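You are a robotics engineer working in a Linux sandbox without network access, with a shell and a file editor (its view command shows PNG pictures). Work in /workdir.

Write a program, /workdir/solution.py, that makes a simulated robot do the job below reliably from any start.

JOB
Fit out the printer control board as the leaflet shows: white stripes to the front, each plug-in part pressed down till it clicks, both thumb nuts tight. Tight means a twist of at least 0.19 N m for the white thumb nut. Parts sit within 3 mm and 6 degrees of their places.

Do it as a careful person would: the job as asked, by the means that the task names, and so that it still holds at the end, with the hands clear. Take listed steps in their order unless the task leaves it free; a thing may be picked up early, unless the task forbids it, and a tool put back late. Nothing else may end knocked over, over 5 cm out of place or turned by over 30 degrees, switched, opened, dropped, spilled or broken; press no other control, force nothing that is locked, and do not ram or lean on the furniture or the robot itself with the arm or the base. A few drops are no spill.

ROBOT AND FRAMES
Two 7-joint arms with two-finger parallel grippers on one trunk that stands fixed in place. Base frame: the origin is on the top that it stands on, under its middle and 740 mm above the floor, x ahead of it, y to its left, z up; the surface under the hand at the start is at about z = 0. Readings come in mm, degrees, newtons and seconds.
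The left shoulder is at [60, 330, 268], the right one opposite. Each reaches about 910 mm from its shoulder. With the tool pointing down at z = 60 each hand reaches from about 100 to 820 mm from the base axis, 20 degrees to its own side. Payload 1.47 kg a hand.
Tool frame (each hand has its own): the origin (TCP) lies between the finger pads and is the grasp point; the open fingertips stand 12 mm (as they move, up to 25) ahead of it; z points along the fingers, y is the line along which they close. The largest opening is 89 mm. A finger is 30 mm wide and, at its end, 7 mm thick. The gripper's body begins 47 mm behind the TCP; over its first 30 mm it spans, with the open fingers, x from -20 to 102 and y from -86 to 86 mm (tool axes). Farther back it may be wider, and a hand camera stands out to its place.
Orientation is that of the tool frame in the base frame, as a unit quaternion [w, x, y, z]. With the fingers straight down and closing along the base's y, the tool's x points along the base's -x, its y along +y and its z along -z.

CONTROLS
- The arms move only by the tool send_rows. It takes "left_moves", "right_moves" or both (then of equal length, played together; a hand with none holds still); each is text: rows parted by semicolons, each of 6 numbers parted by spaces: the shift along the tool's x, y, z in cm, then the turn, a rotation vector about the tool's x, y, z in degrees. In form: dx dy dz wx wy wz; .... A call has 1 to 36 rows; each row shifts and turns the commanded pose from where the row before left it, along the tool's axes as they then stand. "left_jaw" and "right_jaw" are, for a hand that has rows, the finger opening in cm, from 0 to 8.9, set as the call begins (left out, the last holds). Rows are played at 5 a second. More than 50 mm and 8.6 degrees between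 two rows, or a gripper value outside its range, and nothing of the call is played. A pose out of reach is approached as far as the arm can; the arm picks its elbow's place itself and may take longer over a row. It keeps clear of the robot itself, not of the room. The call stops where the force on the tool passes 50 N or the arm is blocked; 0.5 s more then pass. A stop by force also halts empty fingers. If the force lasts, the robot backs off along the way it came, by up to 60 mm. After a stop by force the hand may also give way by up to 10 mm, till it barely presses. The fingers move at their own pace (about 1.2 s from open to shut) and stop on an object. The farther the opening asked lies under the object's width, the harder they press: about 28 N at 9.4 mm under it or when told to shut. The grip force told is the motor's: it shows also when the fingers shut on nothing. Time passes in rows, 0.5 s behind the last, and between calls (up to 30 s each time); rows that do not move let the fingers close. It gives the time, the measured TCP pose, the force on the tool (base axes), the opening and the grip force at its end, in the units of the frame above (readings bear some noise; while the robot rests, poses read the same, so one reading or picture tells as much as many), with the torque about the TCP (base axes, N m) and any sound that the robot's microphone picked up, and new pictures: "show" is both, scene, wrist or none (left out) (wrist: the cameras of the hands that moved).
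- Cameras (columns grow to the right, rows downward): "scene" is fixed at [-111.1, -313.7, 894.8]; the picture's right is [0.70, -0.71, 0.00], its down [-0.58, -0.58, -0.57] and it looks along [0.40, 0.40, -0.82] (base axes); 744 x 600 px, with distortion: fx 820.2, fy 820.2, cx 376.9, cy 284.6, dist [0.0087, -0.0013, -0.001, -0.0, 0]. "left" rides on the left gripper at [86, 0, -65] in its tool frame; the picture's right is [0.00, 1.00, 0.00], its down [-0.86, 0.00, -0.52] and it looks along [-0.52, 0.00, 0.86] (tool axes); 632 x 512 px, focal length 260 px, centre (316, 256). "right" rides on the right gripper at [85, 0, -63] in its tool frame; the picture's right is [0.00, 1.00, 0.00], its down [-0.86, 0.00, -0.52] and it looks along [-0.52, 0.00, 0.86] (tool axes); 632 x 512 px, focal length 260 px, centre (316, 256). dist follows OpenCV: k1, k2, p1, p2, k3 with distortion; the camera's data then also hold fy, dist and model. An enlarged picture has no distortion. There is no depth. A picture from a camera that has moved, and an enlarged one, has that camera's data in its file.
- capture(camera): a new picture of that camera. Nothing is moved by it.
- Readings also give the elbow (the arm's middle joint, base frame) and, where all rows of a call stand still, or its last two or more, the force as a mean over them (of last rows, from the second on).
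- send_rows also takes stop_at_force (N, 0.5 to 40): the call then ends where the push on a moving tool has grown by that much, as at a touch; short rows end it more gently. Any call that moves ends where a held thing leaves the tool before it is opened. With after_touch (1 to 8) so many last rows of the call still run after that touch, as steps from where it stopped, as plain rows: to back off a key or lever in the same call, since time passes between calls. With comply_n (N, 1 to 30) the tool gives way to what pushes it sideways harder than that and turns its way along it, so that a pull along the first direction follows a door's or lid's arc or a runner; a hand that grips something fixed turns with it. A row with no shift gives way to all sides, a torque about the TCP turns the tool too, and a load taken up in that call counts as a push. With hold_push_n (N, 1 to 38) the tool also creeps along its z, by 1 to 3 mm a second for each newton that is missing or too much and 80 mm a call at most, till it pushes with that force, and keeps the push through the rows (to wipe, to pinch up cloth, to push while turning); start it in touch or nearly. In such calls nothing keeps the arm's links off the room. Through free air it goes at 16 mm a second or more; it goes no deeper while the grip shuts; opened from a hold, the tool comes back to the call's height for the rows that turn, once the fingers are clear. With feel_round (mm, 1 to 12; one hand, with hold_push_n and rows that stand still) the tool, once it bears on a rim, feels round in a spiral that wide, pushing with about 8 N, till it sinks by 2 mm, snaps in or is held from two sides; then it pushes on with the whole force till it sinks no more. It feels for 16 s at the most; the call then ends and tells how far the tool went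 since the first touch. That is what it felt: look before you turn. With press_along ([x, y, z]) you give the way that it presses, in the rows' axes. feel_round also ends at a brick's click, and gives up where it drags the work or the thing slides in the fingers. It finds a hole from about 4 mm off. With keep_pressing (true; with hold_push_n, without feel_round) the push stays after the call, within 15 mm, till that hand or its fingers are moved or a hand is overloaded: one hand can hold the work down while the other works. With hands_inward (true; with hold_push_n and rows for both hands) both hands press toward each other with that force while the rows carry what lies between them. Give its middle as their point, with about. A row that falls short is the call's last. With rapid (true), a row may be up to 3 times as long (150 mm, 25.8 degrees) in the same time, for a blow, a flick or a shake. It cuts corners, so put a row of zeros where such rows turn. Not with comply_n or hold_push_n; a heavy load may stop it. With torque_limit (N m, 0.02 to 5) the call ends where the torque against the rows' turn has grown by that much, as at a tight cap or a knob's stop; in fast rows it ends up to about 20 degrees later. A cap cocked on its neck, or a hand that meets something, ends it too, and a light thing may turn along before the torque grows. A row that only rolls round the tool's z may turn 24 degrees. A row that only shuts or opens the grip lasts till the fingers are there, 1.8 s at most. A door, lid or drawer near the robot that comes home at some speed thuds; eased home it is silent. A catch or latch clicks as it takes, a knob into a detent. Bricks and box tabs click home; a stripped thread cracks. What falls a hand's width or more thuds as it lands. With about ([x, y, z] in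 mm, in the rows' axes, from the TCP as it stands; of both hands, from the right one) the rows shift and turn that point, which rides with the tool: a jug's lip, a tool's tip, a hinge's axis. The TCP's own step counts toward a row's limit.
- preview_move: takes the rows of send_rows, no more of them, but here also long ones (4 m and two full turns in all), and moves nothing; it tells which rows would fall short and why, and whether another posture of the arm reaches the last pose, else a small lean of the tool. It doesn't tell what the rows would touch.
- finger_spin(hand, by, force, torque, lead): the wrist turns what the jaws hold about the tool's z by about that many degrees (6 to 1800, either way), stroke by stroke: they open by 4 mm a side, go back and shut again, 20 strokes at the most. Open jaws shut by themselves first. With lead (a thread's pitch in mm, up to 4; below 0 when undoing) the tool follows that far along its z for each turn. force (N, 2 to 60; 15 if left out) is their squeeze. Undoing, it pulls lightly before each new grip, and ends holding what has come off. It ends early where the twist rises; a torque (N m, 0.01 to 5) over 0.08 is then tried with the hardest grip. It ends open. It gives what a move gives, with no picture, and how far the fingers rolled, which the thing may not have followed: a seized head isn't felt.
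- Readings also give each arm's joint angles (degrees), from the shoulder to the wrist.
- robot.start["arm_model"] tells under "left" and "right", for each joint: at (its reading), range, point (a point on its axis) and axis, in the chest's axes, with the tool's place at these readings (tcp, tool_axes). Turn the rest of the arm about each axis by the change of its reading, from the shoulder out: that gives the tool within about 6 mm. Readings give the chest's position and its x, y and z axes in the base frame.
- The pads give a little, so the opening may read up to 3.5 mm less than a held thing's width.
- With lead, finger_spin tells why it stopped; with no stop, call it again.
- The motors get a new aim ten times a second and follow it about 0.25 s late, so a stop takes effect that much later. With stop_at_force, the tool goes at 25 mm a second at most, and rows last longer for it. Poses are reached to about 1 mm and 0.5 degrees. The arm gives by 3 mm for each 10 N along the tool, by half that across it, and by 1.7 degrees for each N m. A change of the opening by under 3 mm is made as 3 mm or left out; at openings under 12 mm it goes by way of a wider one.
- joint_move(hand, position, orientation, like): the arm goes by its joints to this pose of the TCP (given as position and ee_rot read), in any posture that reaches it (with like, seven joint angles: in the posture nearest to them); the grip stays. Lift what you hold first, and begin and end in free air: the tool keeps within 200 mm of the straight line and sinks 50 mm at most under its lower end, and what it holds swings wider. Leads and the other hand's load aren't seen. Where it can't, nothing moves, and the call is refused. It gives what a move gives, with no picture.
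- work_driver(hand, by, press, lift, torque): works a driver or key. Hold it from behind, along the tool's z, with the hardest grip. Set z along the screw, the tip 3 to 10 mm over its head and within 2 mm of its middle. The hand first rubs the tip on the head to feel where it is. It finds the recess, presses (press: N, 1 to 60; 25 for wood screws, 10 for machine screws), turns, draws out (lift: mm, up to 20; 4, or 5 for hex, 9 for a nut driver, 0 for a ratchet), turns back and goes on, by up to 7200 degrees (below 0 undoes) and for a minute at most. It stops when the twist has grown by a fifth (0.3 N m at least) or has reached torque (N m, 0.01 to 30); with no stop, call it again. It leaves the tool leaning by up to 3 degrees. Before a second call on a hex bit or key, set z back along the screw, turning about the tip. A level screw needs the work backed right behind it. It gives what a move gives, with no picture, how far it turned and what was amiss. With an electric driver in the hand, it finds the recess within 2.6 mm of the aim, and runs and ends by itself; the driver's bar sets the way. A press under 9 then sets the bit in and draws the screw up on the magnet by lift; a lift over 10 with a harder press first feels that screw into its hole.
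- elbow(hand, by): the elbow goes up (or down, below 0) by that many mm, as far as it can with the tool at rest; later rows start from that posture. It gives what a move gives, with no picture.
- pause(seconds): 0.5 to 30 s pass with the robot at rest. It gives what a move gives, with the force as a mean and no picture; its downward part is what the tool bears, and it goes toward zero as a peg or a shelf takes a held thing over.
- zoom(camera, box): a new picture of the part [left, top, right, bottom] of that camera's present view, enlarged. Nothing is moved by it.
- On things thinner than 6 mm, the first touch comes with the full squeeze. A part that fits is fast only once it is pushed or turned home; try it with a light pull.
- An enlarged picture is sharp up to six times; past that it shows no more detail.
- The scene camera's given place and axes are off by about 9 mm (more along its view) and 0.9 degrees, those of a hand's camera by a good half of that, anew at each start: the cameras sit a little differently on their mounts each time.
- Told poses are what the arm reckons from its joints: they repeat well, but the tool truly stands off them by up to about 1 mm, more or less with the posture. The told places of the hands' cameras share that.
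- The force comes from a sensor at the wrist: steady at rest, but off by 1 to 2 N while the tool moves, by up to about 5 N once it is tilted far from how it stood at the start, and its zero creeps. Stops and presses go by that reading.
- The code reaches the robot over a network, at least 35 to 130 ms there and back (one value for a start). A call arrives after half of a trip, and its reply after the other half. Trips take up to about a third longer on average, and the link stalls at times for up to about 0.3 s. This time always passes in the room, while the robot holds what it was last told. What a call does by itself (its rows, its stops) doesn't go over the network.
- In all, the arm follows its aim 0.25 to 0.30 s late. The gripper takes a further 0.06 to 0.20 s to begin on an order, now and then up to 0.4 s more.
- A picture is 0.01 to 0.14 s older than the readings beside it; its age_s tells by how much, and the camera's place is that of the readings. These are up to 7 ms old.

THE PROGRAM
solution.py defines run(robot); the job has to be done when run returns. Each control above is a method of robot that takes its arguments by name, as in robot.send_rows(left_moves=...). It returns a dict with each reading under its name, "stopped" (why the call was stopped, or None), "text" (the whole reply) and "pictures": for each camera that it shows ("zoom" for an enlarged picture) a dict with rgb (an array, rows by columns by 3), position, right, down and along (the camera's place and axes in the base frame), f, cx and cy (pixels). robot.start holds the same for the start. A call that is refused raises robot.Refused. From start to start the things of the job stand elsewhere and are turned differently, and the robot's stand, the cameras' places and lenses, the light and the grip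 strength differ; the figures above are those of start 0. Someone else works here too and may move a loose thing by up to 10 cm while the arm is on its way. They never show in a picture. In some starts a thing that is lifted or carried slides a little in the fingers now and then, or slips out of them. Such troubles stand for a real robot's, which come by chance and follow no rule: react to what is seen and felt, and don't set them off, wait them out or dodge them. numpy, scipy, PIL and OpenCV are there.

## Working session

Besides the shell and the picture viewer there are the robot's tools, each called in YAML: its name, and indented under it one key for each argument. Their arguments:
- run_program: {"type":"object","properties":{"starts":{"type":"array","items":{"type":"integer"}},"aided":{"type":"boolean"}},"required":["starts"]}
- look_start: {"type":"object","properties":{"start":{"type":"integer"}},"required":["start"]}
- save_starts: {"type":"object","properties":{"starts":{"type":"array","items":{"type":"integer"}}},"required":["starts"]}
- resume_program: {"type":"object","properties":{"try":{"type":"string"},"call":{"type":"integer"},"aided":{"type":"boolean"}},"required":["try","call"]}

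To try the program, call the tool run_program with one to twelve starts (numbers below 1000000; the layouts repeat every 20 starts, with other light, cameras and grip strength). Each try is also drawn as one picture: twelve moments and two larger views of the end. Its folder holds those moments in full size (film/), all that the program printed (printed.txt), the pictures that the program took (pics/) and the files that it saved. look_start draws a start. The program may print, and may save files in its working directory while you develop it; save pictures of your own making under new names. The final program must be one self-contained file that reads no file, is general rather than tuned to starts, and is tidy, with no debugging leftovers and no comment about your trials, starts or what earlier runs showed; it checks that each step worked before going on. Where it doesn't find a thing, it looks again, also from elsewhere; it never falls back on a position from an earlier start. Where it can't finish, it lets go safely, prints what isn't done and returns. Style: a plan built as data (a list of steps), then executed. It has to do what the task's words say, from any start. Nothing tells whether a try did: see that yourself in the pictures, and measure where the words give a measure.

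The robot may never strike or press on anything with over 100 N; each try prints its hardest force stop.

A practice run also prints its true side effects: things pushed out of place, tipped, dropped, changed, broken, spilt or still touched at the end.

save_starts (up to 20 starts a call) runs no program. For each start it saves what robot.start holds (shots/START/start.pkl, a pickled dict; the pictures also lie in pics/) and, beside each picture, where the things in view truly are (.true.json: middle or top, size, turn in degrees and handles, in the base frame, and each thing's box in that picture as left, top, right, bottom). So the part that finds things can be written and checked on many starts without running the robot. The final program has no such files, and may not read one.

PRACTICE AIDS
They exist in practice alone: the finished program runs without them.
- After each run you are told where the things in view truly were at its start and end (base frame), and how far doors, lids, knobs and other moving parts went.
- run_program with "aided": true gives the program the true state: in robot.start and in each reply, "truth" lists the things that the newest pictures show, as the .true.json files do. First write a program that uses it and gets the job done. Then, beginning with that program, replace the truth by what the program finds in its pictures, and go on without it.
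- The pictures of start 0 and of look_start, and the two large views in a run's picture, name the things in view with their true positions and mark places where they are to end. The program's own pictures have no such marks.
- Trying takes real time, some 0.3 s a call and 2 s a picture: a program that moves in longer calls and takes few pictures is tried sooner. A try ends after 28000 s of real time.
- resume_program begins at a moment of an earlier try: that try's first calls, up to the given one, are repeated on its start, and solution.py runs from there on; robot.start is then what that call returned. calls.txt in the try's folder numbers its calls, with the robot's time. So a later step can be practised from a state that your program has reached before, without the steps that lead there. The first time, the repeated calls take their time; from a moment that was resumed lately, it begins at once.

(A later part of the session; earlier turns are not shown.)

```bash
cd /workdir; cat dev/src/30_catalogue.py dev/src/40_room.py
```

```text
# ---------------------------------------------------------------- the kit and the fingers

PCB_TOP, SOCKET_TOP, POST_TOP, BRIDGE_TOP, STUD_TOP = 12.4, 20.7, 45.7, 50.5, 62.7
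BOARD_LEVELS = ((101.7, 55.75, 10.4), (80, 50, PCB_TOP))  # half the width, half the depth and the top of base and circuit board
DRIVER_SOCKETS = {name: (28 * (i - 2), 20) for i, name in enumerate(("X", "Y", "Z", "E0", "E1"))}
FUSE_SOCKETS = {"10 A": (-63, -27), "15 A": (-34, -27)}
TERMINAL_SOCKETS = {"POWER": (-3, -27), "BED": (24, -27)}
RADIO_SOCKET = (60, -27)
STUDS = {"left stud": (-90, 20), "right stud": (90, 20)}
FRONT_FACE = frame(np.c_[X, Z, -Y])


def pin_socket(x, y, width, depth, rows_apart, slot, stripe, stripe_y):
    slots = [box(x + side * rows_apart / 2, y, 1.7, slot, SOCKET_TOP, SOCKET_TOP + 0.02, "shade") for side in (-1, 1)]
    return [box(x, y, width, depth, PCB_TOP, SOCKET_TOP, "black", 0.3), *slots,
            box(x, y + stripe_y, stripe, 2.67, PCB_TOP, PCB_TOP + 0.02, "white")]


def board_shape():
    (base_x, base_y, base_top), (pcb_x, pcb_y, _) = BOARD_LEVELS
    solids = [box(0, 0, 2 * base_x, 2 * base_y, 0, base_top, "slate", 1), box(0, 0, 2 * pcb_x, 2 * pcb_y, base_top, PCB_TOP, "pcb")]
    for x, y in DRIVER_SOCKETS.values():
        solids += pin_socket(x, y, 17.9, 23.4, 12.7, 19.2, 14.2, -14.3)
    solids += pin_socket(*RADIO_SOCKET, 25.55, 28.4, 20.32, 24.3, 24.2, -18.3)
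    for x, y in FUSE_SOCKETS.values():
        solids += [box(x, y, 21.5, 8, PCB_TOP, SOCKET_TOP, "black", 0.3),
                   box(x, y, 15.25, 1.72, SOCKET_TOP, SOCKET_TOP + 0.02, "shade")]
    for (x, y), width in zip(TERMINAL_SOCKETS.values(), (25.5, 15.4)):
        solids.append(box(x, y, width, 12.45, PCB_TOP, SOCKET_TOP + 0.1, "green", 0.3))
    for x, y in STUDS.values():
        solids += [disc(x, y, 15.9, base_top, POST_TOP, "slate", 0.5), disc(x, y, 6, POST_TOP, STUD_TOP, "pale", 0.5, sides=12),
                   box(np.sign(x) * 111, 0, 20, 22, 0, 5, "slate", traced=False)]
    solids += [box(x, -6.5, 6.93, 6.93, PCB_TOP, PCB_TOP + 1.7, "black") for x in (-66.5, -41.5, -16.5, 8.5)]
    solids += [disc(x, 44, 5.6, PCB_TOP, PCB_TOP + 6, "pale", traced=False, sides=8) for x in (-42, -14, 14, 42)]
    return Shape(solids)


def headers(rows_apart, pins):
    solids = []
    for x in (-rows_apart / 2, rows_apart / 2):
        solids.append(box(x, 0, 2.56, 2.54 * pins, 6, 8.5, "black", 0.26))
        solids += [box(x, 2.54 * (i - (pins - 1) / 2), 0.87, 0.87, 0, 6, "gold") for i in range(pins)]
    return solids


def driver_shape(paint):
    return Shape(headers(12.7, 8) + [box(0, 0, 15.3, 20.2, 8.5, 10.1, paint, 0.2),
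                                     box(0, 2.23, 10.3, 13.3, 10.1, 22.4, paint),
                                     box(0, -8.17, 14.5, 3.3, 10.1, 10.13, "white")])


def radio_shape():
    return Shape(headers(20.32, 10) + [box(0, 0, 22.8, 25.3, 8.5, 10.1, "navy", 0.2),
                                       box(0, 2.5, 15.9, 17.9, 10.1, 14.2, "navy", traced=False),
                                       box(0, 2.5, 15.7, 17.7, 14.2, 14.3, "pale"),
                                       box(0, -10.7, 22.2, 3.4, 10.1, 10.13, "white")])


def fuse_shape(paint):
    return Shape([box(0, 0, 19, 5.2, 6.4, 18.95, paint, 0.65)] + [box(x, 0, 5, 0.9, 0, 6.4, "pale") for x in (-4.7, 4.7)])


def terminal_shape(width):
    poles = round(width / 5.5)
    solids = [box(0, 0, width, 12.45, 8.2, 23.1, "green", 0.6), wedge(0, 0, width - 1.7, width - 6.2, 7.7, 0, 8.2, "green", 0.6)]
    for x in 5.08 * (np.arange(poles) - (poles - 1) / 2):
        solids += [disc(x, 0, 3.6, 23.1, 23.3, "pale", traced=False, sides=8), box(x, -6.23, 3.4, 0.02, 11.8, 17, "black")]
    return Shape(solids)


def bridge_shape():
    fans = [prism(rounded(39.8, 39.8, 2.7) + (x, 0), 4.8, 14.8, "black", 0.3) for x in (-24, 24)]
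    holes = [disc(x, 0, 7.35, 4.8, 4.82, "table", sides=12) for x in (-90, 90)]
    return Shape([prism(rounded(202, 44, 9.7), 0, 4.8, "orange", 0.3)] + fans + holes)


def nut_shape():
    lobe = [(11.6, -3.2), (13.8, -0.57), (13.8, 0.57), (11.6, 3.2)]
    solids = [disc(0, 0, 17.8, 0, 4.8, "pale", sides=12), disc(0, 0, 10.45, 14.55, 14.8, "brass", sides=16),
              disc(0, 0, 6.7, 14.8, 14.82, "black", traced=False, sides=12),
              disc(0, 0, 6.7, -0.02, 0, "black", traced=False, sides=12)]
    for z0, z1, paint in ((4.8, 14.5, "pale"), (14.5, 14.55, "white")):
        solids.append(disc(0, 0, 24, z0, z1, paint, traced=False, sides=12))
        solids += [moved(turn(Z, angle), prism(lobe, z0, z1, paint)) for angle in range(15, 360, 30)]
    return Shape(solids)


def holder_shape():
    return Shape([box(0, 0, 148, 40, 0, 10.45, "pale"), box(0, 0, 148, 40, 10.45, 10.5, "white")])


@dataclass(eq=False)
class Kind:
    """A kind of thing. Heights are on its own z.

    colours: those by which it is spotted.
    period: the turn after which it is the same. twins: turns after which it only looks much the same.
    head: the places (x, z) for the fingertips of the hand that fits it, best first.
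    waist: the height up to which the hand that picks it up may cover it, so that its head stays free.
    depth: how far it goes into or onto its seat.
    """
    name: str
    shape: Shape
    colours: str
    period: int = 360
    head: tuple = ()
    waist: float = 0.0
    depth: float = 0.0
    twins: tuple = ()


BOARD = Kind("board", board_shape(), "red")
GREEN_DRIVER = Kind("green driver", driver_shape("green"), "green", 360, ((0, 13),), 10.5, 6, (180,))
PURPLE_DRIVER = Kind("purple driver", driver_shape("purple"), "purple", 360, ((0, 13),), 10.5, 6, (180,))
RED_FUSE = Kind("red fuse", fuse_shape("red"), "red", 180, ((0, 13),), 10.5, 6.4)
BLUE_FUSE = Kind("blue fuse", fuse_shape("blue"), "blue", 180, ((0, 13),), 10.5, 6.4)
WIDE_BLOCK = Kind("wide terminal block", terminal_shape(22), "green", 360, ((0, 15.5),), 13, 8.2, (180,))
NARROW_BLOCK = Kind("narrow terminal block", terminal_shape(11.9), "green", 360, ((3.5, 15.5),), 13, 8.2, (90, 180, 270))
RADIO = Kind("radio module", radio_shape(), "blue white", 360, ((0, 7.2), (0, 11)), 8.5, 6, (180,))
BRIDGE = Kind("fan bridge", bridge_shape(), "orange", 180, ((0, 6.5), (0, 9.5), (-22, 6.5), (22, 6.5)), 0, STUD_TOP - POST_TOP)
NUT = Kind("thumb nut", nut_shape(), "white", 30, ((0, 6.5), (0, 9)), 4, 5.2)
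HOLDER = Kind("plug holder", holder_shape(), "white", 180)
KINDS = (GREEN_DRIVER, PURPLE_DRIVER, RED_FUSE, BLUE_FUSE, WIDE_BLOCK, NARROW_BLOCK, RADIO, BRIDGE, NUT, HOLDER)

FINGER_HALF_WIDTH, WIDEST = 15.5, 88.0


def tip_reach(opening):
    """How far the fingertips stand ahead of the TCP."""
    return np.sqrt(55 ** 2 - (min(opening, WIDEST) / 2 - 9) ** 2) - 29.6


def both_fingers(opening):
    """Each finger's frame in the tool's: its origin at the tip, on the pad, and y outward."""
    return [turn(Z, side) @ shift(0, opening / 2, tip_reach(opening)) for side in (0, 180)]


@functools.lru_cache(64)
def fingers_shape(opening):
    layers = (prism(rounded(30, 40, 3) + (0, 21.3), 0, 2, "black"), prism(rounded(32, 42, 5) + (0, 20.8), 2, 6.9, "black", 0.3),
              box(0, 37.5, 16, 50, 6.9, 13.85, "black", 0.3), box(0, 60, 30, 56, 1, 28, "black", traced=False))
    return Shape(moved(finger @ inverse(FRONT_FACE), layer) for finger in both_fingers(opening) for layer in layers)


def finger_balls(opening):
    """Small balls (x, y, z, radius) that trace the skin of both fingers."""
    skin = [*itertools.product(np.linspace(-14.5, 14.5, 7), (1, 6), (-1, -5, -10, -17, -26)),
            *itertools.product((-7, 0, 7), (10, 13), (-9, -14, -20, -27))]
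    points = np.concatenate([carry(finger, skin) for finger in both_fingers(opening)])
    return np.c_[points, np.ones(len(points))]


def hand_balls(opening):
    """Balls that cover the hand behind its fingers."""
    half, tip = opening / 2, tip_reach(opening)
    sides = [(0, half + 10, tip - 42, 17), (0, half + 29, tip - 62, 16), (0, half / 2 + 35, -68, 20),
             (0, 28, -65, 28), (0, 22, -100, 36)]
    middle = [(0, 0, -65, 28), (0, 0, -135, 48), (0, 0, -175, 45), (-46, 0, -97, 26), (92, 0, -75, 26),
              (66, 0, -103, 20), (0, 0, -215, 50), (0, 0, -260, 55)]
    return np.r_[sides, np.multiply(sides, (1, -1, 1, 1)), middle]


# ---------------------------------------------------------------- what is on the table

LIKELY, SURE = 0.45, 0.65


@dataclass(eq=False)
class Thing:
    kind: Kind
    pose: np.ndarray
    quality: float = 1.0
    weight: float = 0.0
    fixed: bool = False
    shots: tuple = ()

    @property
    def middle(self):
        return carry(self.pose, self.kind.shape.middle)

    @property
    def corners(self):
        return carry(self.pose, self.kind.shape.corners)

    def distance(self, points):
        return self.kind.shape.distance(carry(inverse(self.pose), points))

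    def overlaps(self, other):
        cores = [solid.corners.mean(0) for solid in self.kind.shape.solids] + [self.kind.shape.middle]
        return np.mean(other.distance(carry(self.pose, cores)) < -0.5) > 0.2 or np.linalg.norm(self.middle - other.middle) < 8

    def merit(self):
        return self.weight * (0.3 + self.quality)

    def is_raised(self):
        return self.corners[:, 2].min() > 3

    def is_doubtful(self):
        return self.quality < SURE or len(self.shots) < 2


def as_balls(points):
    return np.c_[points, np.zeros(len(points))]


def placed_balls(poses, balls):
    centres = np.einsum("nij,mj->nmi", poses[:, :3, :3], balls[:, :3]) + poses[:, None, :3, 3]
    return np.concatenate([centres, np.broadcast_to(balls[:, 3:], (len(poses), len(balls), 1))], axis=2)


def gap_between(balls, others):
    """For each set of balls (x, y, z, radius), its least distance from the others."""
    gaps = [np.linalg.norm(ball[..., None, :3] - others[..., :3], axis=-1) - ball[..., 3:] - others[..., 3]
            for ball in np.moveaxis(balls, -2, 0)]
    return functools.reduce(np.minimum, gaps).min(-1)


def grown(mask, by):
    return cv2.dilate(mask.astype(np.uint8), cv2.getStructuringElement(cv2.MORPH_ELLIPSE, (2 * by + 1,) * 2)) > 0


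def silhouette(view, solids, pose):
    mask = np.zeros(view.rgb.shape[:2], np.uint8)
    for solid in solids:
        in_camera = carry(inverse(view.pose) @ pose, solid.corners)
        if in_camera[:, 2].min() > 10:
            cv2.fillConvexPoly(mask, cv2.convexHull(view.pixels(in_camera).round().astype(np.int32)), 1)
    return mask > 0


def ball_silhouettes(view, balls):
    mask = np.zeros(view.rgb.shape[:2], np.uint8)
    around = unit(np.array([p for p in itertools.product((-1, 0, 1), repeat=3) if any(p)]))
    for ball in balls:
        in_camera = carry(inverse(view.pose), np.maximum(ball[:3] + around * ball[3] * 1.08, (-np.inf, -np.inf, 0)))
        in_camera = in_camera[in_camera[:, 2] > 10]
        if len(in_camera) > 2:
            cv2.fillConvexPoly(mask, cv2.convexHull(view.pixels(in_camera).round().astype(np.int32)), 1)
    return mask > 0


def smooth_regions(view, hidden):
    """The wide regions of a picture that hold no edge, widest first."""
    logs = np.log(view.blurred(1.2) + 10)
    slope = np.hypot(*(cv2.Sobel(logs, cv2.CV_32F, *order) / 8 for order in ((1, 0), (0, 1)))).max(2)
    regions, count = ndimage.label(~grown(slope > 0.022, 1) & ~hidden)
    areas = np.bincount(regions.ravel(), minlength=count + 1)[1:]
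    return [regions == index + 1 for index in np.argsort(-areas) if areas[index] > 300]


class Room:
    """The things that are known, and a grid of cells for all else.

    A cell is blocked if the table was never seen through it and it rests on blocked cells.
    Where the table was last seen straight ahead, a wall may stand. The barred balls are where the robot lets no finger go.
    """

    CELL, CORNER, COUNTS = 6.0, np.array((-30, -660, 3)), (125, 220, 48)

    def __init__(self, barred):
        self.barred, self.things, self.last_seen = barred, [], {}
        self.unseen = np.ones(self.COUNTS, bool)
        self.blocked = self.skin = None

    def note(self, thing):
        """Lists a thing, unless a likelier one takes up its place."""
        others = [other for other in self.things if other is not thing]
        rivals = [other for other in others if thing.overlaps(other) or other.overlaps(thing)]
        wins = all(not other.fixed and other.merit() < thing.merit() for other in rivals)
        self.things = [other for other in others if other not in rivals] + [thing] if wins else others

    def forget(self, thing):
        self.things.remove(thing)
        self.last_seen[thing.kind] = thing.middle

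    def neighbours(self, thing):
        """The loose parts of the kit that crowd a thing, nearest first."""
        gaps = {other: other.distance(thing.corners).min() for other in self.things
                if other is not thing and other.kind.head and not other.fixed and other.quality > LIKELY}
        return [other for other in sorted(gaps, key=gaps.get) if gaps[other] < 25]

    def centres(self, cells):
        return np.argwhere(cells) * self.CELL + self.CORNER

    def open_up(self, is_free):
        for index, layer in enumerate(self.unseen):
            layer[layer] = ~is_free(self.centres(layer[None]) + X * index * self.CELL)
        self.skin = None

    def far_edge(self):
        return self.CORNER[0] + self.CELL * np.flatnonzero((~self.unseen[..., 0]).sum(1) > 2).max()

    def carve(self, view, pixel_mask, is_meant=lambda points: True):
        """Frees the cells that lie on the lines of sight through these pixels."""
        def is_free(points):
            pixels = view.project(points).round().astype(int)
            free = view.shows(pixels)
            free[free] = pixel_mask[pixels[free, 1], pixels[free, 0]]
            free[free] = is_meant(points[free])
            return free
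        self.open_up(is_free)

    def cells_of(self, points):
        return tuple(np.clip(((points - self.CORNER) / self.CELL).round().astype(int), 0, np.subtract(self.COUNTS, 1)).T)

    def silhouettes(self, view, without=()):
        masks = [silhouette(view, thing.kind.shape.solids, thing.pose) for thing in self.things if thing not in without]
        return np.any(masks + [np.zeros(view.rgb.shape[:2], bool)], axis=0)

    def bare_table(self, view, hidden):
        """The pixels that show the table: smooth regions of its shade over free ground and, from afar, the widest."""
        mask, covered = np.zeros(hidden.shape, bool), self.silhouettes(view)
        for region in smooth_regions(view, hidden):
            ground = view.on_level(np.argwhere(region)[::25, ::-1], 0)
            on_grid = (np.abs((ground - self.CORNER)[:, :2] / self.CELL / self.COUNTS[:2] - 0.5) < 0.5).all(1)
            widest = not mask.any() and view.pose[2, 3] > 350 and region.mean() > 0.1 and on_grid.mean() > 0.6
            shade = np.mean(np.median(view.rgb[region], axis=0) * view.gains / PAINTS["table"])
            alike = 0.5 < shade < 1.65 if region.mean() > 0.08 else 0.64 < shade < 1.12
            over_free = (on_grid & ~self.unseen[self.cells_of(ground)]).mean() > 0.6
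            if covered[region].mean() < 0.6 and (widest or alike and over_free):
                mask |= region
        return mask

    def distance_to_unknown(self, points):
        if self.skin is None:
            self.blocked = self.unseen.copy()
            for layer in range(1, self.COUNTS[2]):
                self.blocked[..., layer] &= grown(self.blocked[..., layer - 1], 1)
            self.skin = cKDTree(self.centres(self.blocked & ~ndimage.binary_erosion(self.blocked)))
        distance = np.minimum(self.skin.query(points, distance_upper_bound=110)[0], 110)
        inside = self.blocked[self.cells_of(points)] & (points[:, 2] < self.COUNTS[2] * self.CELL)
        return np.where(inside, -distance, distance - self.CELL / 3)

    def distance_to_things(self, points, without=()):
        distance = np.full(len(points), 110.0)
        for thing in self.things:
            near = np.linalg.norm(points - thing.middle, axis=1) < thing.kind.shape.radius + 80
            if thing not in without and near.any():
                distance[near] = np.minimum(distance[near], thing.distance(points[near]))
        return distance

    def clearance(self, balls, without=(), floor=0.0):
        """How far each ball (x, y, z, radius) is from everything on the table, and from the level of the floor."""
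        points = balls[..., :3].reshape(-1, 3)
        distance = np.minimum.reduce([points[:, 2] - floor, self.far_edge() - points[:, 0],
                                      self.distance_to_unknown(points), self.distance_to_things(points, without)])
        return distance.reshape(balls.shape[:-1]) - balls[..., 3]

    def finger_clearance(self, balls, without):
        return min(self.clearance(balls, without, floor=-100).min(), gap_between(balls.reshape(-1, 1, 4), self.barred).min())
```

```bash
cd /workdir; cat dev/src/45_recognise.py; ls; ls view | head -50
```

```text
# ---------------------------------------------------------------- recognising things

LOG_PAINTS = np.log(np.array(list(PAINTS.values()), np.float32) + 10)
SHINY = np.array([name in ("pale", "white", "gold", "brass") for name in PAINTS])
Spot = namedtuple("Spot", "paint point length")
Shot = namedtuple("Shot", "view others")


def paint_costs(rgb):
    """How badly each paint explains each colour, allowing for shade and glare."""
    logs = np.log(rgb + 10)

    def costs(paint_logs, shade_slack):
        own, seen = hue(paint_logs), hue(logs)
        size, along = (own * own).sum(1), seen @ own.T
        strength = np.clip(along / np.maximum(size, 1e-6), 0.45, 1.4)
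        off_hue = (seen * seen).sum(-1, keepdims=True) - 2 * strength * along + strength ** 2 * size
        brighter = logs.mean(-1, keepdims=True) - paint_logs.mean(1)
        off_light = np.maximum((brighter - 0.3) / 0.2 * ~SHINY, (-brighter - 0.45) / shade_slack).clip(0)
        return off_hue / (0.12 + 0.2 * np.sqrt(size)) ** 2 + off_light ** 2

    plain = costs(LOG_PAINTS, np.where(GREYISH, 0.3, 0.8))
    in_glare = np.where(STRONG_HUE, costs(np.log(np.exp(LOG_PAINTS) + 70), 0.2) + 0.2, np.inf)
    in_glare[..., PAINT["gold"]] = plain[..., PAINT["white"]] + 0.5
    return np.minimum(plain, in_glare)


def table_light(view, table):
    """For each pixel, the colour of the table round it, as a multiple of its usual grey."""
    light, table = view.blurred(0.6) / PAINTS["table"], table[..., None] * np.ones(3)
    sums = [cv2.blur(np.float32(layer), (51, 51)) + 0.002 for layer in (light * table, table)]
    return sums[0] / sums[1]


def paint_masks(view, light):
    """The pixels in each of the paints by which things are spotted."""
    logs = np.log(view.blurred(0.6) / light + 10)
    names = ("green", "purple", "red", "blue", "orange")
    likeness = hue(logs) @ unit(hue(LOG_PAINTS[[PAINT[name] for name in names]])).T
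    strong = likeness.max(2) > np.maximum(0.17, 0.85 * np.linalg.norm(hue(logs), axis=2))
    masks = {name: strong & (likeness.argmax(2) == index) for index, name in enumerate(names)}
    masks["red"] &= ~grown(ndimage.binary_erosion(masks["orange"]), 4)
    masks["white"] = ~strong & (logs.mean(2) > LOG_PAINTS[PAINT["table"], 0] + 0.2)
    return masks


def spots_in(view, masks, ground):
    """The patches of these masks that border on the ground, with their places and lengths; longest first."""
    spots = []
    for name, mask in masks.items():
        patches, _ = ndimage.label(grown(mask, 1))
        for index, window in enumerate(ndimage.find_objects(patches), 1):
            pixels = np.argwhere((patches[window] == index) & mask[window])[:, ::-1] + (window[1].start, window[0].start)
            if len(pixels) < 5:
                continue
            around = tuple(slice(max(span.start - 9, 0), span.stop + 9) for span in window)
            centre, sides, _ = cv2.minAreaRect(np.float32(view.on_level(pixels, 10)[:, :2]))
            if ground[around].mean() > 0.1:
                spots.append(Spot(name, np.r_[centre, 10], max(sides)))
    return sorted(spots, key=lambda spot: -spot.length)


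def kinds_like(spot):
    def least_length(kind):
        return 0.35 * kind.shape.radius if kind.shape.radius > 30 else 4
    return [kind for kind in KINDS if spot.paint in kind.colours and least_length(kind) < spot.length < 3.6 * kind.shape.radius]


def lookalikes(kind):
    return [other for other in KINDS if set(other.colours.split()) & set(kind.colours.split())
            and 0.5 < other.shape.radius / kind.shape.radius < 2]


@functools.cache
def rest_poses(kind):
    """The ways in which the kind can lie on a level, with its middle over the origin."""
    shape, downs = kind.shape, [] if kind.head else [-Z]
    facets = ConvexHull(shape.corners).equations if kind.head else []
    bases = []
    for facet in facets:
        corners = shape.corners[shape.corners @ facet[:3] + facet[3] > -0.1]
        base = cv2.convexHull(np.float32(carry(aligning(facet[:3], Z), corners - shape.middle)[:, :2]))
        if cv2.pointPolygonTest(base, (0, 0), True) > -1 and np.ptp(shape.corners @ facet[:3]) < 50:
            bases.append((cv2.contourArea(base), facet[:3]))
    for area, down in sorted(bases, key=lambda base: -base[0]):
        twins = [carry(turn(Z, angle), down) for angle in range(0, 360, kind.period)]
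        if area > 25 and all(angle_between(twin, known) > 20 for twin in twins for known in downs):
            downs.append(down)
    poses = [aligning(down, -Z) @ shift(-shape.middle) for down in downs]
    return [shift(0, 0, -carry(pose, shape.corners)[:, 2].min()) @ pose for pose in poses]


def rest_ups(kind):
    """The directions in the kind's own frame that can point up while it rests."""
    return [carry(turn(Z, angle), rest[2, :3]) for rest in rest_poses(kind) for angle in range(0, 360, kind.period)]


def pixel_grid(view, point, half_width, step):
    """A square of pixels round a point, step mm apart."""
    scale = view.focal / carry(inverse(view.pose), point)[2]
    steps = np.arange(-int(half_width / step), int(half_width / step) + 1) * step * scale
    return (np.stack(np.meshgrid(steps, steps), -1) + view.project(point)).astype(np.float32), step * scale


def paint_gains(view, grid, stride, point, others, paints):
    """How much better than the known background each paint explains each pixel; nothing where others hide the point.

    A paint earns a part of that where another of the thing's paints would fit, or where nothing known does.
    """
    rgb = cv2.remap(view.blurred(max(round(stride * 0.5), 1) / 2), grid, None, cv2.INTER_LINEAR, borderMode=cv2.BORDER_REPLICATE)
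    costs, pixels = paint_costs(rgb).reshape(-1, len(PAINTS)), grid.reshape(-1, 2)
    background, shown = np.minimum(costs[:, PAINT["table"]], 3), view.shows(pixels)
    for shape, placing in others:
        depth, solid = cast_pixels(view, shape, placing, pixels)
        known = costs[np.arange(len(costs)), shape.paints[solid]]
        background = np.where(np.isfinite(depth), np.minimum(background, known), background)
        shown &= depth > carry(inverse(view.pose), point)[2] - 4
    costs = np.minimum(costs, np.minimum(costs[:, np.unique(paints)].min(1, keepdims=True) + 1.3, 2.4))
    return ((background[:, None] - costs) * shown[:, None]).reshape(*grid.shape[:2], -1).astype(np.float32)


def painted(view, thing, grid):
    depth, solid = cast_pixels(view, thing.kind.shape, inverse(view.pose) @ thing.pose, grid.reshape(-1, 2))
    return np.where(np.isfinite(depth), thing.kind.shape.paints[solid], -1).reshape(grid.shape[:2])


def guesses(view, others, kind, point, level):
    """The likeliest poses of the kind near a point, by sliding its rest poses over the picture."""
    step, slack = kind.shape.radius / 11, 8
    grid, stride = pixel_grid(view, point, step * (12.5 + slack), step / 3)
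    gains = ndimage.uniform_filter(paint_gains(view, grid, stride, point, others, kind.shape.paints), (3, 3, 1))
    grid, gains, found = grid[1::3, 1::3], gains[1::3, 1::3], []
    for rest in rest_poses(kind):
        height, upright = level + carry(rest, kind.shape.middle)[2], abs(rest[2, 2]) > 0.99
        yaws = range(0, kind.period if upright else 360, 15 if kind.shape.radius < 30 else 6)
        tried = []
        for yaw in yaws:
            def lying_at(pixel):
                return Thing(kind, shift(*view.on_level(pixel, height)[0, :2], level) @ turn(Z, yaw) @ rest)
            paints = painted(view, lying_at(view.project(point)), grid[slack:-slack, slack:-slack])
            scores = sum(cv2.matchTemplate(gains[..., paint], np.float32(paints == paint), cv2.TM_CCORR)
                         for paint in np.unique(kind.shape.paints))
            row, column = np.unravel_index(scores.argmax(), scores.shape)
            tried.append((scores.max() * step ** 2, lying_at(grid[row + 12, column + 12])))
        found += [guess for before, guess, after in zip(tried[-1:] + tried, tried, tried[1:] + tried[:1])
                  if guess[0] >= max(before[0], after[0])]
    return found


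def colour_match(view, others, thing):
    """The weight of colour that the thing explains in a picture, and its share of what lies there."""
    shape = thing.kind.shape
    step = shape.radius / 32
    grid, stride = pixel_grid(view, thing.middle, shape.radius * 1.1, step)
    gains, paints = paint_gains(view, grid, stride, thing.middle, others, shape.paints), painted(view, thing, grid)
    weight = max((np.take_along_axis(gains, paints[..., None], 2)[..., 0] * (paints >= 0)).sum(), 0)
    at_best = np.maximum(gains[..., np.unique(shape.paints)].max(2), 0)[grown(paints >= 0, 2)].sum()
    return weight * step ** 2, weight / max(at_best, 1)


def refine(shots, thing, sigmas, reaches):
    """The thing moved onto its edges in these shots. The first counts as exact; the others may be a little off."""
    middle = thing.middle

    def pose_for(values):
        return about(middle, twist(values[:6])) @ thing.pose

    def sight(index, view, others):
        back = inverse(view.pose)
        return Sight(view, thing.kind.shape, others=others, placing=lambda values: back @ shift(
            values[3 * index + 3:][:3] * (index > 0)) @ pose_for(values))

    sights = [sight(index, *shot) for index, shot in enumerate(shots)]
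    fit = fit_edges(sights, np.r_[sigmas, [0.4] * 3 * (len(shots) - 1)], reaches)
    found = Thing(thing.kind, pose_for(fit.values), shots=tuple(shots))
    found.weight, share = np.mean([colour_match(*shot, found) for shot in shots], axis=0)
    found.quality = fit.support() * np.sqrt(share)
    return found


def settled(thing, ground):
    """The thing slid along the line of sight till it lies on the ground, if it is about there or under it."""
    kind, sight, level = thing.kind, thing.middle - thing.shots[0].view.pose[:3, 3], ground(thing.middle)
    lowest = thing.corners[:, 2].min() - level
    if lowest < 3:
        thing.quality /= max(1, -lowest / 3)
        up = max(rest_ups(kind) @ thing.pose[:3, :3].T, key=lambda up: up[2])
        if np.radians(angle_between(up, Z)) * kind.shape.radius < 1.8:
            thing.pose = about(thing.middle, aligning(up, Z)) @ thing.pose
        thing.pose = shift(sight / sight[2] * (level - thing.corners[:, 2].min())) @ thing.pose
    return thing


def recognise(shots, kinds, point, ground, known=None):
    """The thing of one of these kinds that explains the shots best near a point, or None. Ground gives a place's level."""
    ranked = [sorted(guesses(*shots[0], kind, point, level), key=lambda guess: -guess[0])[:4]
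              for kind in kinds for level in ((0, ground(point), SOCKET_TOP) if ground(point) else (0,))]
    top, found = max((group[0][0] for group in ranked), default=0), []
    likely = [guess for group in ranked for score, guess in group if score > max(0.6 * group[0][0], 0.35 * top, 1)]
    for guess in likely + [known] * bool(known):
        size = guess.kind.shape.radius
        sigmas, reaches = (5, 5, 2.5, 150 / size, 150 / size, 12), (size / 14 + 1.5, 2, 1.2, 0.7, 0.5)
        found.append(settled(refine(shots, guess, sigmas, reaches), ground))
    best = max(found, key=Thing.merit, default=None)
    twins = [Thing(best.kind, best.pose @ turn(Z, angle)) for angle in best.kind.twins] if best else []
    found += [settled(refine(shots, twin, (1, 1, 1, 5, 5, 5), (1.2, 0.7, 0.5)), ground) for twin in twins]
    return max(found, key=Thing.merit, default=None)
dev
pics
runs
shots
solution.py
start0
view
a.png
b.png
scenes0.png
scenes12.png
scenes16.png
scenes4.png
scenes8.png
```

```bash
cd /workdir; cat dev/src/50_arms.py
```

```text
# ---------------------------------------------------------------- arms

MARGIN = 12  # added to the arms' radii, since the robot keeps this much farther from itself than from the room
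COLUMN_RADII = np.array((76, 72, 65, 58, 56, 56, 56)) + MARGIN
MAST = np.array([(0, 0, 20, 45), (0, 0, 65, 40), (42, 0, 112, 31), (0, 0, 112, 31), (-40, 0, 112, 31), (-75, 0, 112, 42)]
                + [(27 - 0.24 * z, 0, z, 28) for z in range(150, 1000, 30)], float)

# For the balls round an arm: the joint that each starts from, how far it lies along each joint's axis, and its radius.
UPPER_ARM = np.array([(1, 0, 10, 0, 0, 0, 0, 0, 56), (1, 0, 68, 0, 0, 0, 0, 0, 55), (1, 0, 68, 60, 0, 0, 0, 0, 55),
                      (1, 0, 64, 115, 0, 0, 0, 0, 55), (1, 0, 5, 120, 0, 0, 0, 0, 56), (1, 0, 0, 200, 0, 0, 0, 0, 52),
                      (2, 0, 0, -25, 15, 0, 0, 0, 52), (3, 0, 0, 0, 15, 0, 0, 0, 54), (3, 0, 0, 0, -62, 0, 0, 0, 55)])
FOREARM = np.array([(4, 0, 0, 0, 0, 0, 0, 0, 52), (4, 0, 0, 0, 0, 0, -45, 0, 46), (4, 0, 0, 0, 0, -65, -35, 0, 46),
                    (4, 0, 0, 0, 0, -130, -10, 0, 46), (4, 0, 0, 0, 0, -200, 0, 0, 50), (4, 0, 0, 0, -5, -260, 0, 0, 52),
                    (4, 0, 0, 0, -58, -270, 0, 0, 56)])


class Arm:
    """One arm: its geometry, its newest readings and what it holds."""

    def __init__(self, name, start):
        self.name = name
        model, chest = start["arm_model"][name], square_frame(start["chest axes"], start["chest position"])
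        self.zero, self.limits = np.array(model["at"]), np.array(model["range"])
        self.limits[1, 0] = max(self.limits[1, 0], -85)  # the upper arm is not to lie back flat
        self.points, self.axes = carry(chest, model["point"]), unit(model["axis"]) @ chest[:3, :3].T
        self.tool = chest @ square_frame(model["tool_axes"], model["tcp"])
        self.side = np.sign(self.points[0, 1])
        self.column = np.c_[np.linspace(self.points[0] * (1, 1, 0), self.points[0], len(COLUMN_RADII)), COLUMN_RADII]
        self.read(start)
        self.aim = self.pose
        picture = start["pictures"][name]
        camera = square_frame([picture[axis] for axis in ("right", "down", "along")], picture["position"])
        self.mount, self.gains = inverse(self.pose) @ camera, np.ones(3)
        self.wide = View(picture, self.pose, self.mount)
        self.load, self.shunned = None, []

    def read(self, reply):
        w, *xyz = reply[self.name + "_ee_rot"]
        self.pose = frame(Rotation.from_quat([*xyz, w]).as_matrix(), reply[self.name + "_position"])
        self.joints = np.array(reply[self.name + "_joint angles"])
        self.force = np.array(reply[self.name + "_wrist_force"])
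        self.opening = max(reply[self.name + "_width"], 0.0)

    def gaze(self):
        """The point of the table that the camera looks at."""
        camera = self.pose @ self.mount
        return camera[:3, 3] - camera[:3, 2] * camera[2, 3] / camera[2, 2]

    def frames(self, postures):
        """For each posture, the tool's pose, and a point on each joint's axis with its direction."""
        angles, moves = np.radians(postures - self.zero), np.tile(np.eye(4), (len(postures), 1, 1))
        points, axes = [], []
        for point, axis, angle in zip(self.points, self.axes, angles.T[..., None, None]):
            points.append(moves[:, :3, :3] @ point + moves[:, :3, 3])
            axes.append(moves[:, :3, :3] @ axis)
            spin = np.zeros((4, 4))
            spin[:3, :3], spin[:3, 3] = np.cross(np.eye(3), axis), np.cross(point, axis)
            moves = moves @ (np.eye(4) + np.sin(angle) * spin + (1 - np.cos(angle)) * (spin @ spin))
        return moves @ self.tool, np.stack(points, 1), np.stack(axes, 1)

    def solve(self, targets, postures, rounds, easing_rounds=0):
        """Postures that reach the targets, and how freely the tool can move there (0: not reached)."""
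        for count in range(rounds):
            tools, points, axes = self.frames(postures)
            turns = Rotation.from_matrix(targets[:, :3, :3] @ tools[:, :3, :3].transpose(0, 2, 1)).as_rotvec()
            error = np.c_[(targets - tools)[:, :3, 3] / 300, turns][..., None]
            effect = np.concatenate([np.cross(axes, tools[:, None, :3, 3] - points) / 300, axes], 2)
            square = effect.transpose(0, 2, 1) @ effect
            ease = -np.radians(postures)[..., None] * np.c_[[0, 0, 0.12, 0, 0.04, 0, 0.04]] * (count < easing_rounds)
            step = ease + effect @ np.linalg.solve(square + 1e-3 * np.eye(6), error - effect.transpose(0, 2, 1) @ ease)
            step = step[..., 0] / np.maximum(1, 2 * np.abs(step).max(1))
            postures = np.clip(postures + np.degrees(step), self.limits[:, 0] + 5, self.limits[:, 1] - 5)
        freedom = np.sqrt(np.abs(np.linalg.eigvalsh(square)[:, 0]))
        return postures, freedom * (np.linalg.norm(error[..., 0], axis=1) < 3e-3)

    def balls(self, postures, opening=None):
        """For each posture, balls that cover the upper arm, the forearm, the hand, and the fingers with their load."""
        opening = self.opening if opening is None else opening
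        tools, points, axes = self.frames(postures)
        links = [np.dstack([points[:, link[:, 0]] - self.side * link[:, 1:8] @ axes, np.tile(link[:, 8] + MARGIN, (len(tools), 1))])
                 for link in (UPPER_ARM, FOREARM)]
        ends = [(0, side * (opening / 2 + 4), tip_reach(opening) - 14, 20) for side in (-1, 1)]
        if self.load:
            shape = self.load.kind.shape
            count = int(shape.radius // 20) + 1
            along = shape.middle + np.outer(np.arange(1 - count, count) * 17, X)
            ends += [(*centre, min(shape.radius, 26)) for centre in carry(self.load.pose, along)]
        return *links, placed_balls(tools, hand_balls(opening)), placed_balls(tools, np.array(ends))

    def body(self, posture=None):
        posture = self.joints if posture is None else posture
        return np.concatenate([self.column] + [balls[0] for balls in self.balls(posture[None])])


Approach = namedtuple("Approach", "cost arm posture poses choice")


class Rig:
    """Plans and makes the moves of both arms, and takes their pictures."""

    def __init__(self, robot):
        self.robot, self.arms = robot, [Arm(name, robot.start) for name in HANDS]
        columns = np.concatenate([arm.column for arm in self.arms])
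        self.stand, self.room = np.r_[MAST, columns], Room(np.r_[MAST + (0, 0, 0, 8), columns - (0, 0, 0, 9)])
        self.random = np.random.default_rng(0)
        self.clicks, self.clock = 0, robot.start["clock"]

    def other(self, arm):
        return self.arms[arm is self.arms[0]]

    def call(self, control, **arguments):
        reply = getattr(self.robot, control)(**arguments)
        for arm in self.arms:
            arm.read(reply)
        self.clock = reply["clock"]
        self.clicks += len(re.findall(r"heard:.*(?:snap|click)", reply["text"]))
        for arm in self.arms:
            if arm.load and arm.opening < 2.5:
                kind, arm.load, arm.aim = arm.load.kind, None, arm.pose
                self.room.last_seen[kind] = arm.pose[:3, 3] * (1, 1, 0)
                raise Trouble(f"the {kind.name} slipped out of the fingers")
        return reply

    # Planning

    def clearance(self, arm, postures, opening=None, other_body=None, close_work=False):
        """For each posture, the arm's distance from all else. Close work leaves the hand's end to finer checks."""
        upper, fore, hand, ends = arm.balls(postures, opening)
        other_body = self.other(arm).body() if other_body is None else other_body
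        tool = hand if close_work else np.concatenate([hand, ends], 1)
        moving = np.concatenate([fore, tool], 1)
        hand_gap = self.room.clearance(tool).min(1) + (12 if close_work else 0)
        return np.minimum.reduce([
            hand_gap, self.room.clearance(fore).min(1), gap_between(moving, np.r_[MAST, other_body]),
            gap_between(upper[:, 2:], np.r_[MAST, other_body]), gap_between(tool, arm.column),
            gap_between(tool, upper), gap_between(hand[:, :-2], fore[:, 3:]) + 5])

    def approaches(self, arm, strokes, penalties=0.0, opening=None, other_body=None, seeds=14):
        """For each stroke (a list of poses) that the arm can follow, its best posture at the first; best first."""
        strokes = np.array(strokes)
        targets = np.repeat(strokes, seeds, axis=0)
        first = self.random.uniform((-160, -60, -70, 60, -150, -40, -170), (160, 40, 70, 170, 150, 110, 170), (len(targets), 7))
        first[1::2, :6] = arm.joints[:6] / 2 + arm.zero[:6] / 2
        first[::seeds] = arm.joints
        first, freedom = arm.solve(targets[:, 0], first, 36, 24 if seeds > 1 else 0)
        rows = np.flatnonzero(freedom > 0.04)
        if not len(rows):
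            return []
        first = postures = first[rows]
        choices, worst = rows // seeds, np.zeros(len(rows))
        for index in range(strokes.shape[1]):
            postures, freedom = arm.solve(targets[rows, index], postures, 5)
            gap = self.clearance(arm, postures, opening, other_body, close_work=index > 0)
            slack = np.minimum(postures - arm.limits[:, 0], arm.limits[:, 1] - postures).min(1)
            elbow, (_, _, upper_roll, bend, fore_roll, wrist, _) = arm.frames(postures)[1][:, 3, 2], postures.T
            strain = np.maximum([(25 - slack) / 8, (0.2 - freedom) * 20, (480 - elbow) / 60, (35 - gap) / 10, (bend - 162) / 3,
                                 (abs(upper_roll) - 60) / 20, (abs(fore_roll) - 120) / 20, (15 - wrist) / 15], 0).sum(0)
            worst = np.maximum(worst, np.where((freedom > 0.04) & (gap > 10) & (slack > 8), strain, np.inf))
        way = np.linalg.norm((first - arm.joints) / (120, 120, 120, 120, 90, 90, 220), axis=1) * (2 if arm.load else 1)
        costs = worst + way + np.broadcast_to(penalties, len(strokes))[choices]
        for posture in arm.shunned:
            costs += 3 * (np.abs(first - posture)[:, :6].max(1) < 20)
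            costs += 3 * (np.abs(targets[rows, 0] - arm.frames(posture[None])[0]) < (0.2, 0.2, 0.2, 25)).all((1, 2))
        best = {}
        for row in np.argsort(costs):
            if np.isfinite(costs[row]):
                best.setdefault(choices[row], Approach(costs[row], arm, first[row], strokes[choices[row]], choices[row]))
        return list(best.values())

    def best_approach(self, arms, strokes, penalties=0.0, opening=None, seeds=14):
        """The best approach of any of these arms, given that the other will make way; or None."""
        ranked = [approach for arm in arms for approach in self.approaches(
            arm, strokes, penalties, opening, self.other(arm).column, seeds)]
        return min(ranked, key=lambda approach: approach.cost, default=None)

    def route(self, arm, goal, straight):
        """Postures to pass on the way to the goal: the shortest free way through a web of random ones."""
        ends = np.array([arm.joints, goal])
        margin = min(20, self.clearance(arm, ends).min() - 2)

        def passable(a, b):
            return self.clearance(arm, np.linspace(a, b, int(np.abs(a - b).max() / 2.5) + 2)).min() > margin

        if straight and passable(*ends):
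            return [goal]
        tools = arm.frames(ends)[0]
        lifts = np.array([[shift(0, 0, height) @ tools, tools @ shift(0, 0, -height)] for height in (240, 140, 60)])
        raised = arm.solve(lifts.reshape(-1, 4, 4), np.tile(ends, (6, 1)), 15)[0]
        for spread, least_gap in ((15, 20), (20, 12), (35, 12), (55, 9)):
            margin, shares = min(margin, least_gap), self.random.random((150, 1))
            nodes = shares * raised[0] + (1 - shares) * raised[1]
            nodes[::3] = raised[self.random.integers(len(raised), size=50)]
            nodes = np.r_[raised, nodes + self.random.normal(0, spread, (150, 7))]
            nodes = np.clip(nodes, arm.limits[:, 0] + 10, arm.limits[:, 1] - 10)
            nodes = np.r_[ends, nodes[self.clearance(arm, nodes) > margin][:70]]
            lengths, checked = np.linalg.norm(nodes[:, None] - nodes, axis=2) + 20, set()
            lengths[0, 1] = np.inf
            for _ in range(250):
                before, path = dijkstra(lengths, indices=0, return_predecessors=True)[1], [1]
                while path[0] > 0:
                    path.insert(0, before[path[0]])
                if path[0] < 0:
                    break
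                unchecked = [leg for leg in zip(path, path[1:]) if leg not in checked]
                if not unchecked:
                    return list(nodes[path[1:]])
                a, b = unchecked[0]
                checked.add((a, b))
                if not passable(nodes[a], nodes[b]):
                    lengths[a, b] = lengths[b, a] = np.inf
        log("  route", dump("route", arm.name, ends, self.other(arm).joints, arm.opening, arm.load), self.clearance(arm, ends))
        raise Trouble(f"the {arm.name} arm finds no free way")

    # Moving

    def swing(self, arm, posture, pose):
        """One move by the joints. False if the robot refuses it."""
        *xyz, w = Rotation.from_matrix(pose[:3, :3]).as_quat().tolist()
        try:
            reply = self.call("joint_move", hand=arm.name, position=pose[:3, 3].tolist(), orientation=[w, *xyz],
                              like=posture.tolist())
        except self.robot.Refused:
            return False
        arm.aim = pose
        if reply["stopped"] or apart(arm.pose, pose)[0] > 8:
            arm.aim = arm.pose
            raise Trouble(f"the {arm.name} arm was held up: {reply['stopped']}")
        if np.abs(arm.joints - posture).max() > 10: log("POSTURE", arm.joints, posture)
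        return True

    def travel(self, approach):
        """Takes the arm to the approach's first pose. A posture that it fails to reach stays shunned."""
        arm = approach.arm
        arm.shunned.append(approach.posture)
        for straight, stride in ((True, 70), (True, 14), (False, 14)):
            path = [arm.joints]
            for posture in self.route(arm, approach.posture, straight):
                path += list(np.linspace(path[-1], posture, int(np.abs(posture - path[-1]).max() // stride) + 2)[1:])
            poses = [*arm.frames(np.array(path))[0][1:-1], approach.poses[0]]
            if all(self.swing(arm, posture, pose) for posture, pose in zip(path[1:], poses)):
                arm.shunned.pop()
                return
        raise Trouble(f"the {arm.name} arm's moves were refused")

    def go_to_any(self, arm, poses, penalties=0.0):
        """Takes the tool to the handiest of these poses; False if it can reach none."""
        for approach in self.approaches(arm, [[pose] for pose in poses], penalties)[:2]:
            try:
                self.travel(approach)
                return True
            except Trouble:
                continue
        return False

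    def step_aside(self, arm, body=None):
        """Parks the arm high up on its own side, away from a place that the other's body is about to take."""
        def crowding(posture):
            gaps = gap_between(arm.body(posture)[len(arm.column) + 1:, None], body)
            return max(100 - gaps[4:].min(), 0) / 20 + max(30 - gaps.min(), 0) / 3

        if body is not None and not crowding(arm.joints):
            return
        places = [(330, 450), (180, 540), (420, 330), (250, 130), (30, 600)]
        strokes = [[shift(x, arm.side * y, 400) @ turn(Z, yaw) @ DOWN] for x, y in places for yaw in range(0, 360, 60)]
        ranked = self.approaches(arm, strokes, np.repeat(np.arange(len(places)), 6) / 2)
        if body is not None:
            ranked.sort(key=lambda approach: approach.cost + crowding(approach.posture))
        if ranked and apart(arm.pose, ranked[0].poses[0])[0] > 20:
            self.travel(ranked[0])

    def get_to(self, approach, opening=None):
        """Has the other arm make way, sets the fingers, and goes to the approach's first pose."""
        arm = approach.arm
        self.step_aside(self.other(arm), arm.body(approach.posture))
        if opening is not None:
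            self.set_jaws(arm, opening)
        self.travel(approach)

    def play(self, arm, poses, opening=None, **options):
        """Plays one row for each pose."""
        rows = [difference(a, b) / (10, 10, 10, 1, 1, 1) for a, b in zip([arm.aim, *poses], poses)]
        options[arm.name + "_moves"] = "; ".join(" ".join(f"{value:.4f}" for value in row) for row in rows)
        if opening is not None:
            options[arm.name + "_jaw"] = round(float(np.clip(opening, 0, WIDEST)) / 10, 2)
        reply = self.call("send_rows", **options)
        astray = apart(poses[-1], arm.pose)[0] > 1.8 + 0.5 * np.linalg.norm(arm.force)
        arm.aim = arm.pose if reply["stopped"] or astray or "hold_push_n" in options else poses[-1]
        if reply["stopped"] and not {"stop_at_force", "feel_round"} & options.keys():
            raise Trouble(f"the {arm.name} arm was held up: {reply['stopped']}")
        return reply

    def glide(self, arm, *waypoints, pace=25, **options):
        """Moves the tool straight through the waypoints, by at most pace mm in each row."""
        poses = [arm.aim]
        for waypoint in waypoints:
            length, angle = apart(poses[-1], waypoint)
            poses += between(poses[-1], waypoint, int(max(length / pace, angle / 6)) + 1)
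        for first in range(1, len(poses), 36):
            reply = self.play(arm, poses[first:first + 36], **options)
            if reply["stopped"]:
                break
        return reply

    def back_off(self, arm):
        """Draws the tool back if the hand is close to anything, with its fingers eased if they hold nothing."""
        if self.clearance(arm, arm.joints[None])[0] < 15:
            arm.aim = arm.pose
            if not arm.load:
                self.set_jaws(arm, arm.opening + 4)
            self.glide(arm, arm.pose @ shift(0, 0, -50), pace=8)

    def set_jaws(self, arm, opening):
        self.play(arm, [arm.aim], opening)
        return arm.opening

    # Looking

    def look(self, arm):
        return View(self.robot.capture(camera=arm.name)["pictures"][arm.name], arm.pose, arm.mount, arm.gains)

    def zoom(self, arm, points, light=1.0):
        """An enlarged picture of these points, or None if the camera does not have their middle in view."""
        in_camera = carry(inverse(arm.pose @ arm.mount), points)
        pixels, size = arm.wide.pixels(in_camera), arm.wide.size
        if in_camera[:, 2].min() < 20 or not arm.wide.shows(pixels.mean(0), 8):
            return None
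        span = size * np.clip((np.ptp(pixels, axis=0) / size).max(), 1 / 6, 1)
        corner = np.clip((pixels.min(0) + pixels.max(0) - span) / 2, 0, size - span)
        picture = self.robot.zoom(camera=arm.name, box=np.r_[corner, corner + span].round().astype(int).tolist())
        return View(picture["pictures"]["zoom"], arm.pose, arm.mount, arm.gains / light)


def viewpoints(arm, target, distance, slant=10, bearings=range(0, 360, 45)):
    """Tool poses from which the camera looks at the target, at a slant from above toward each bearing."""
    poses = []
    for bearing in bearings:
        along = carry(turn(Z, bearing) @ turn(Y, -slant), -Z)
        right = carry(turn(Z, bearing), Y)
        camera = frame(np.c_[right, np.cross(along, right), along], target - along * distance)
        poses.append(camera @ inverse(arm.mount))
    return poses
```

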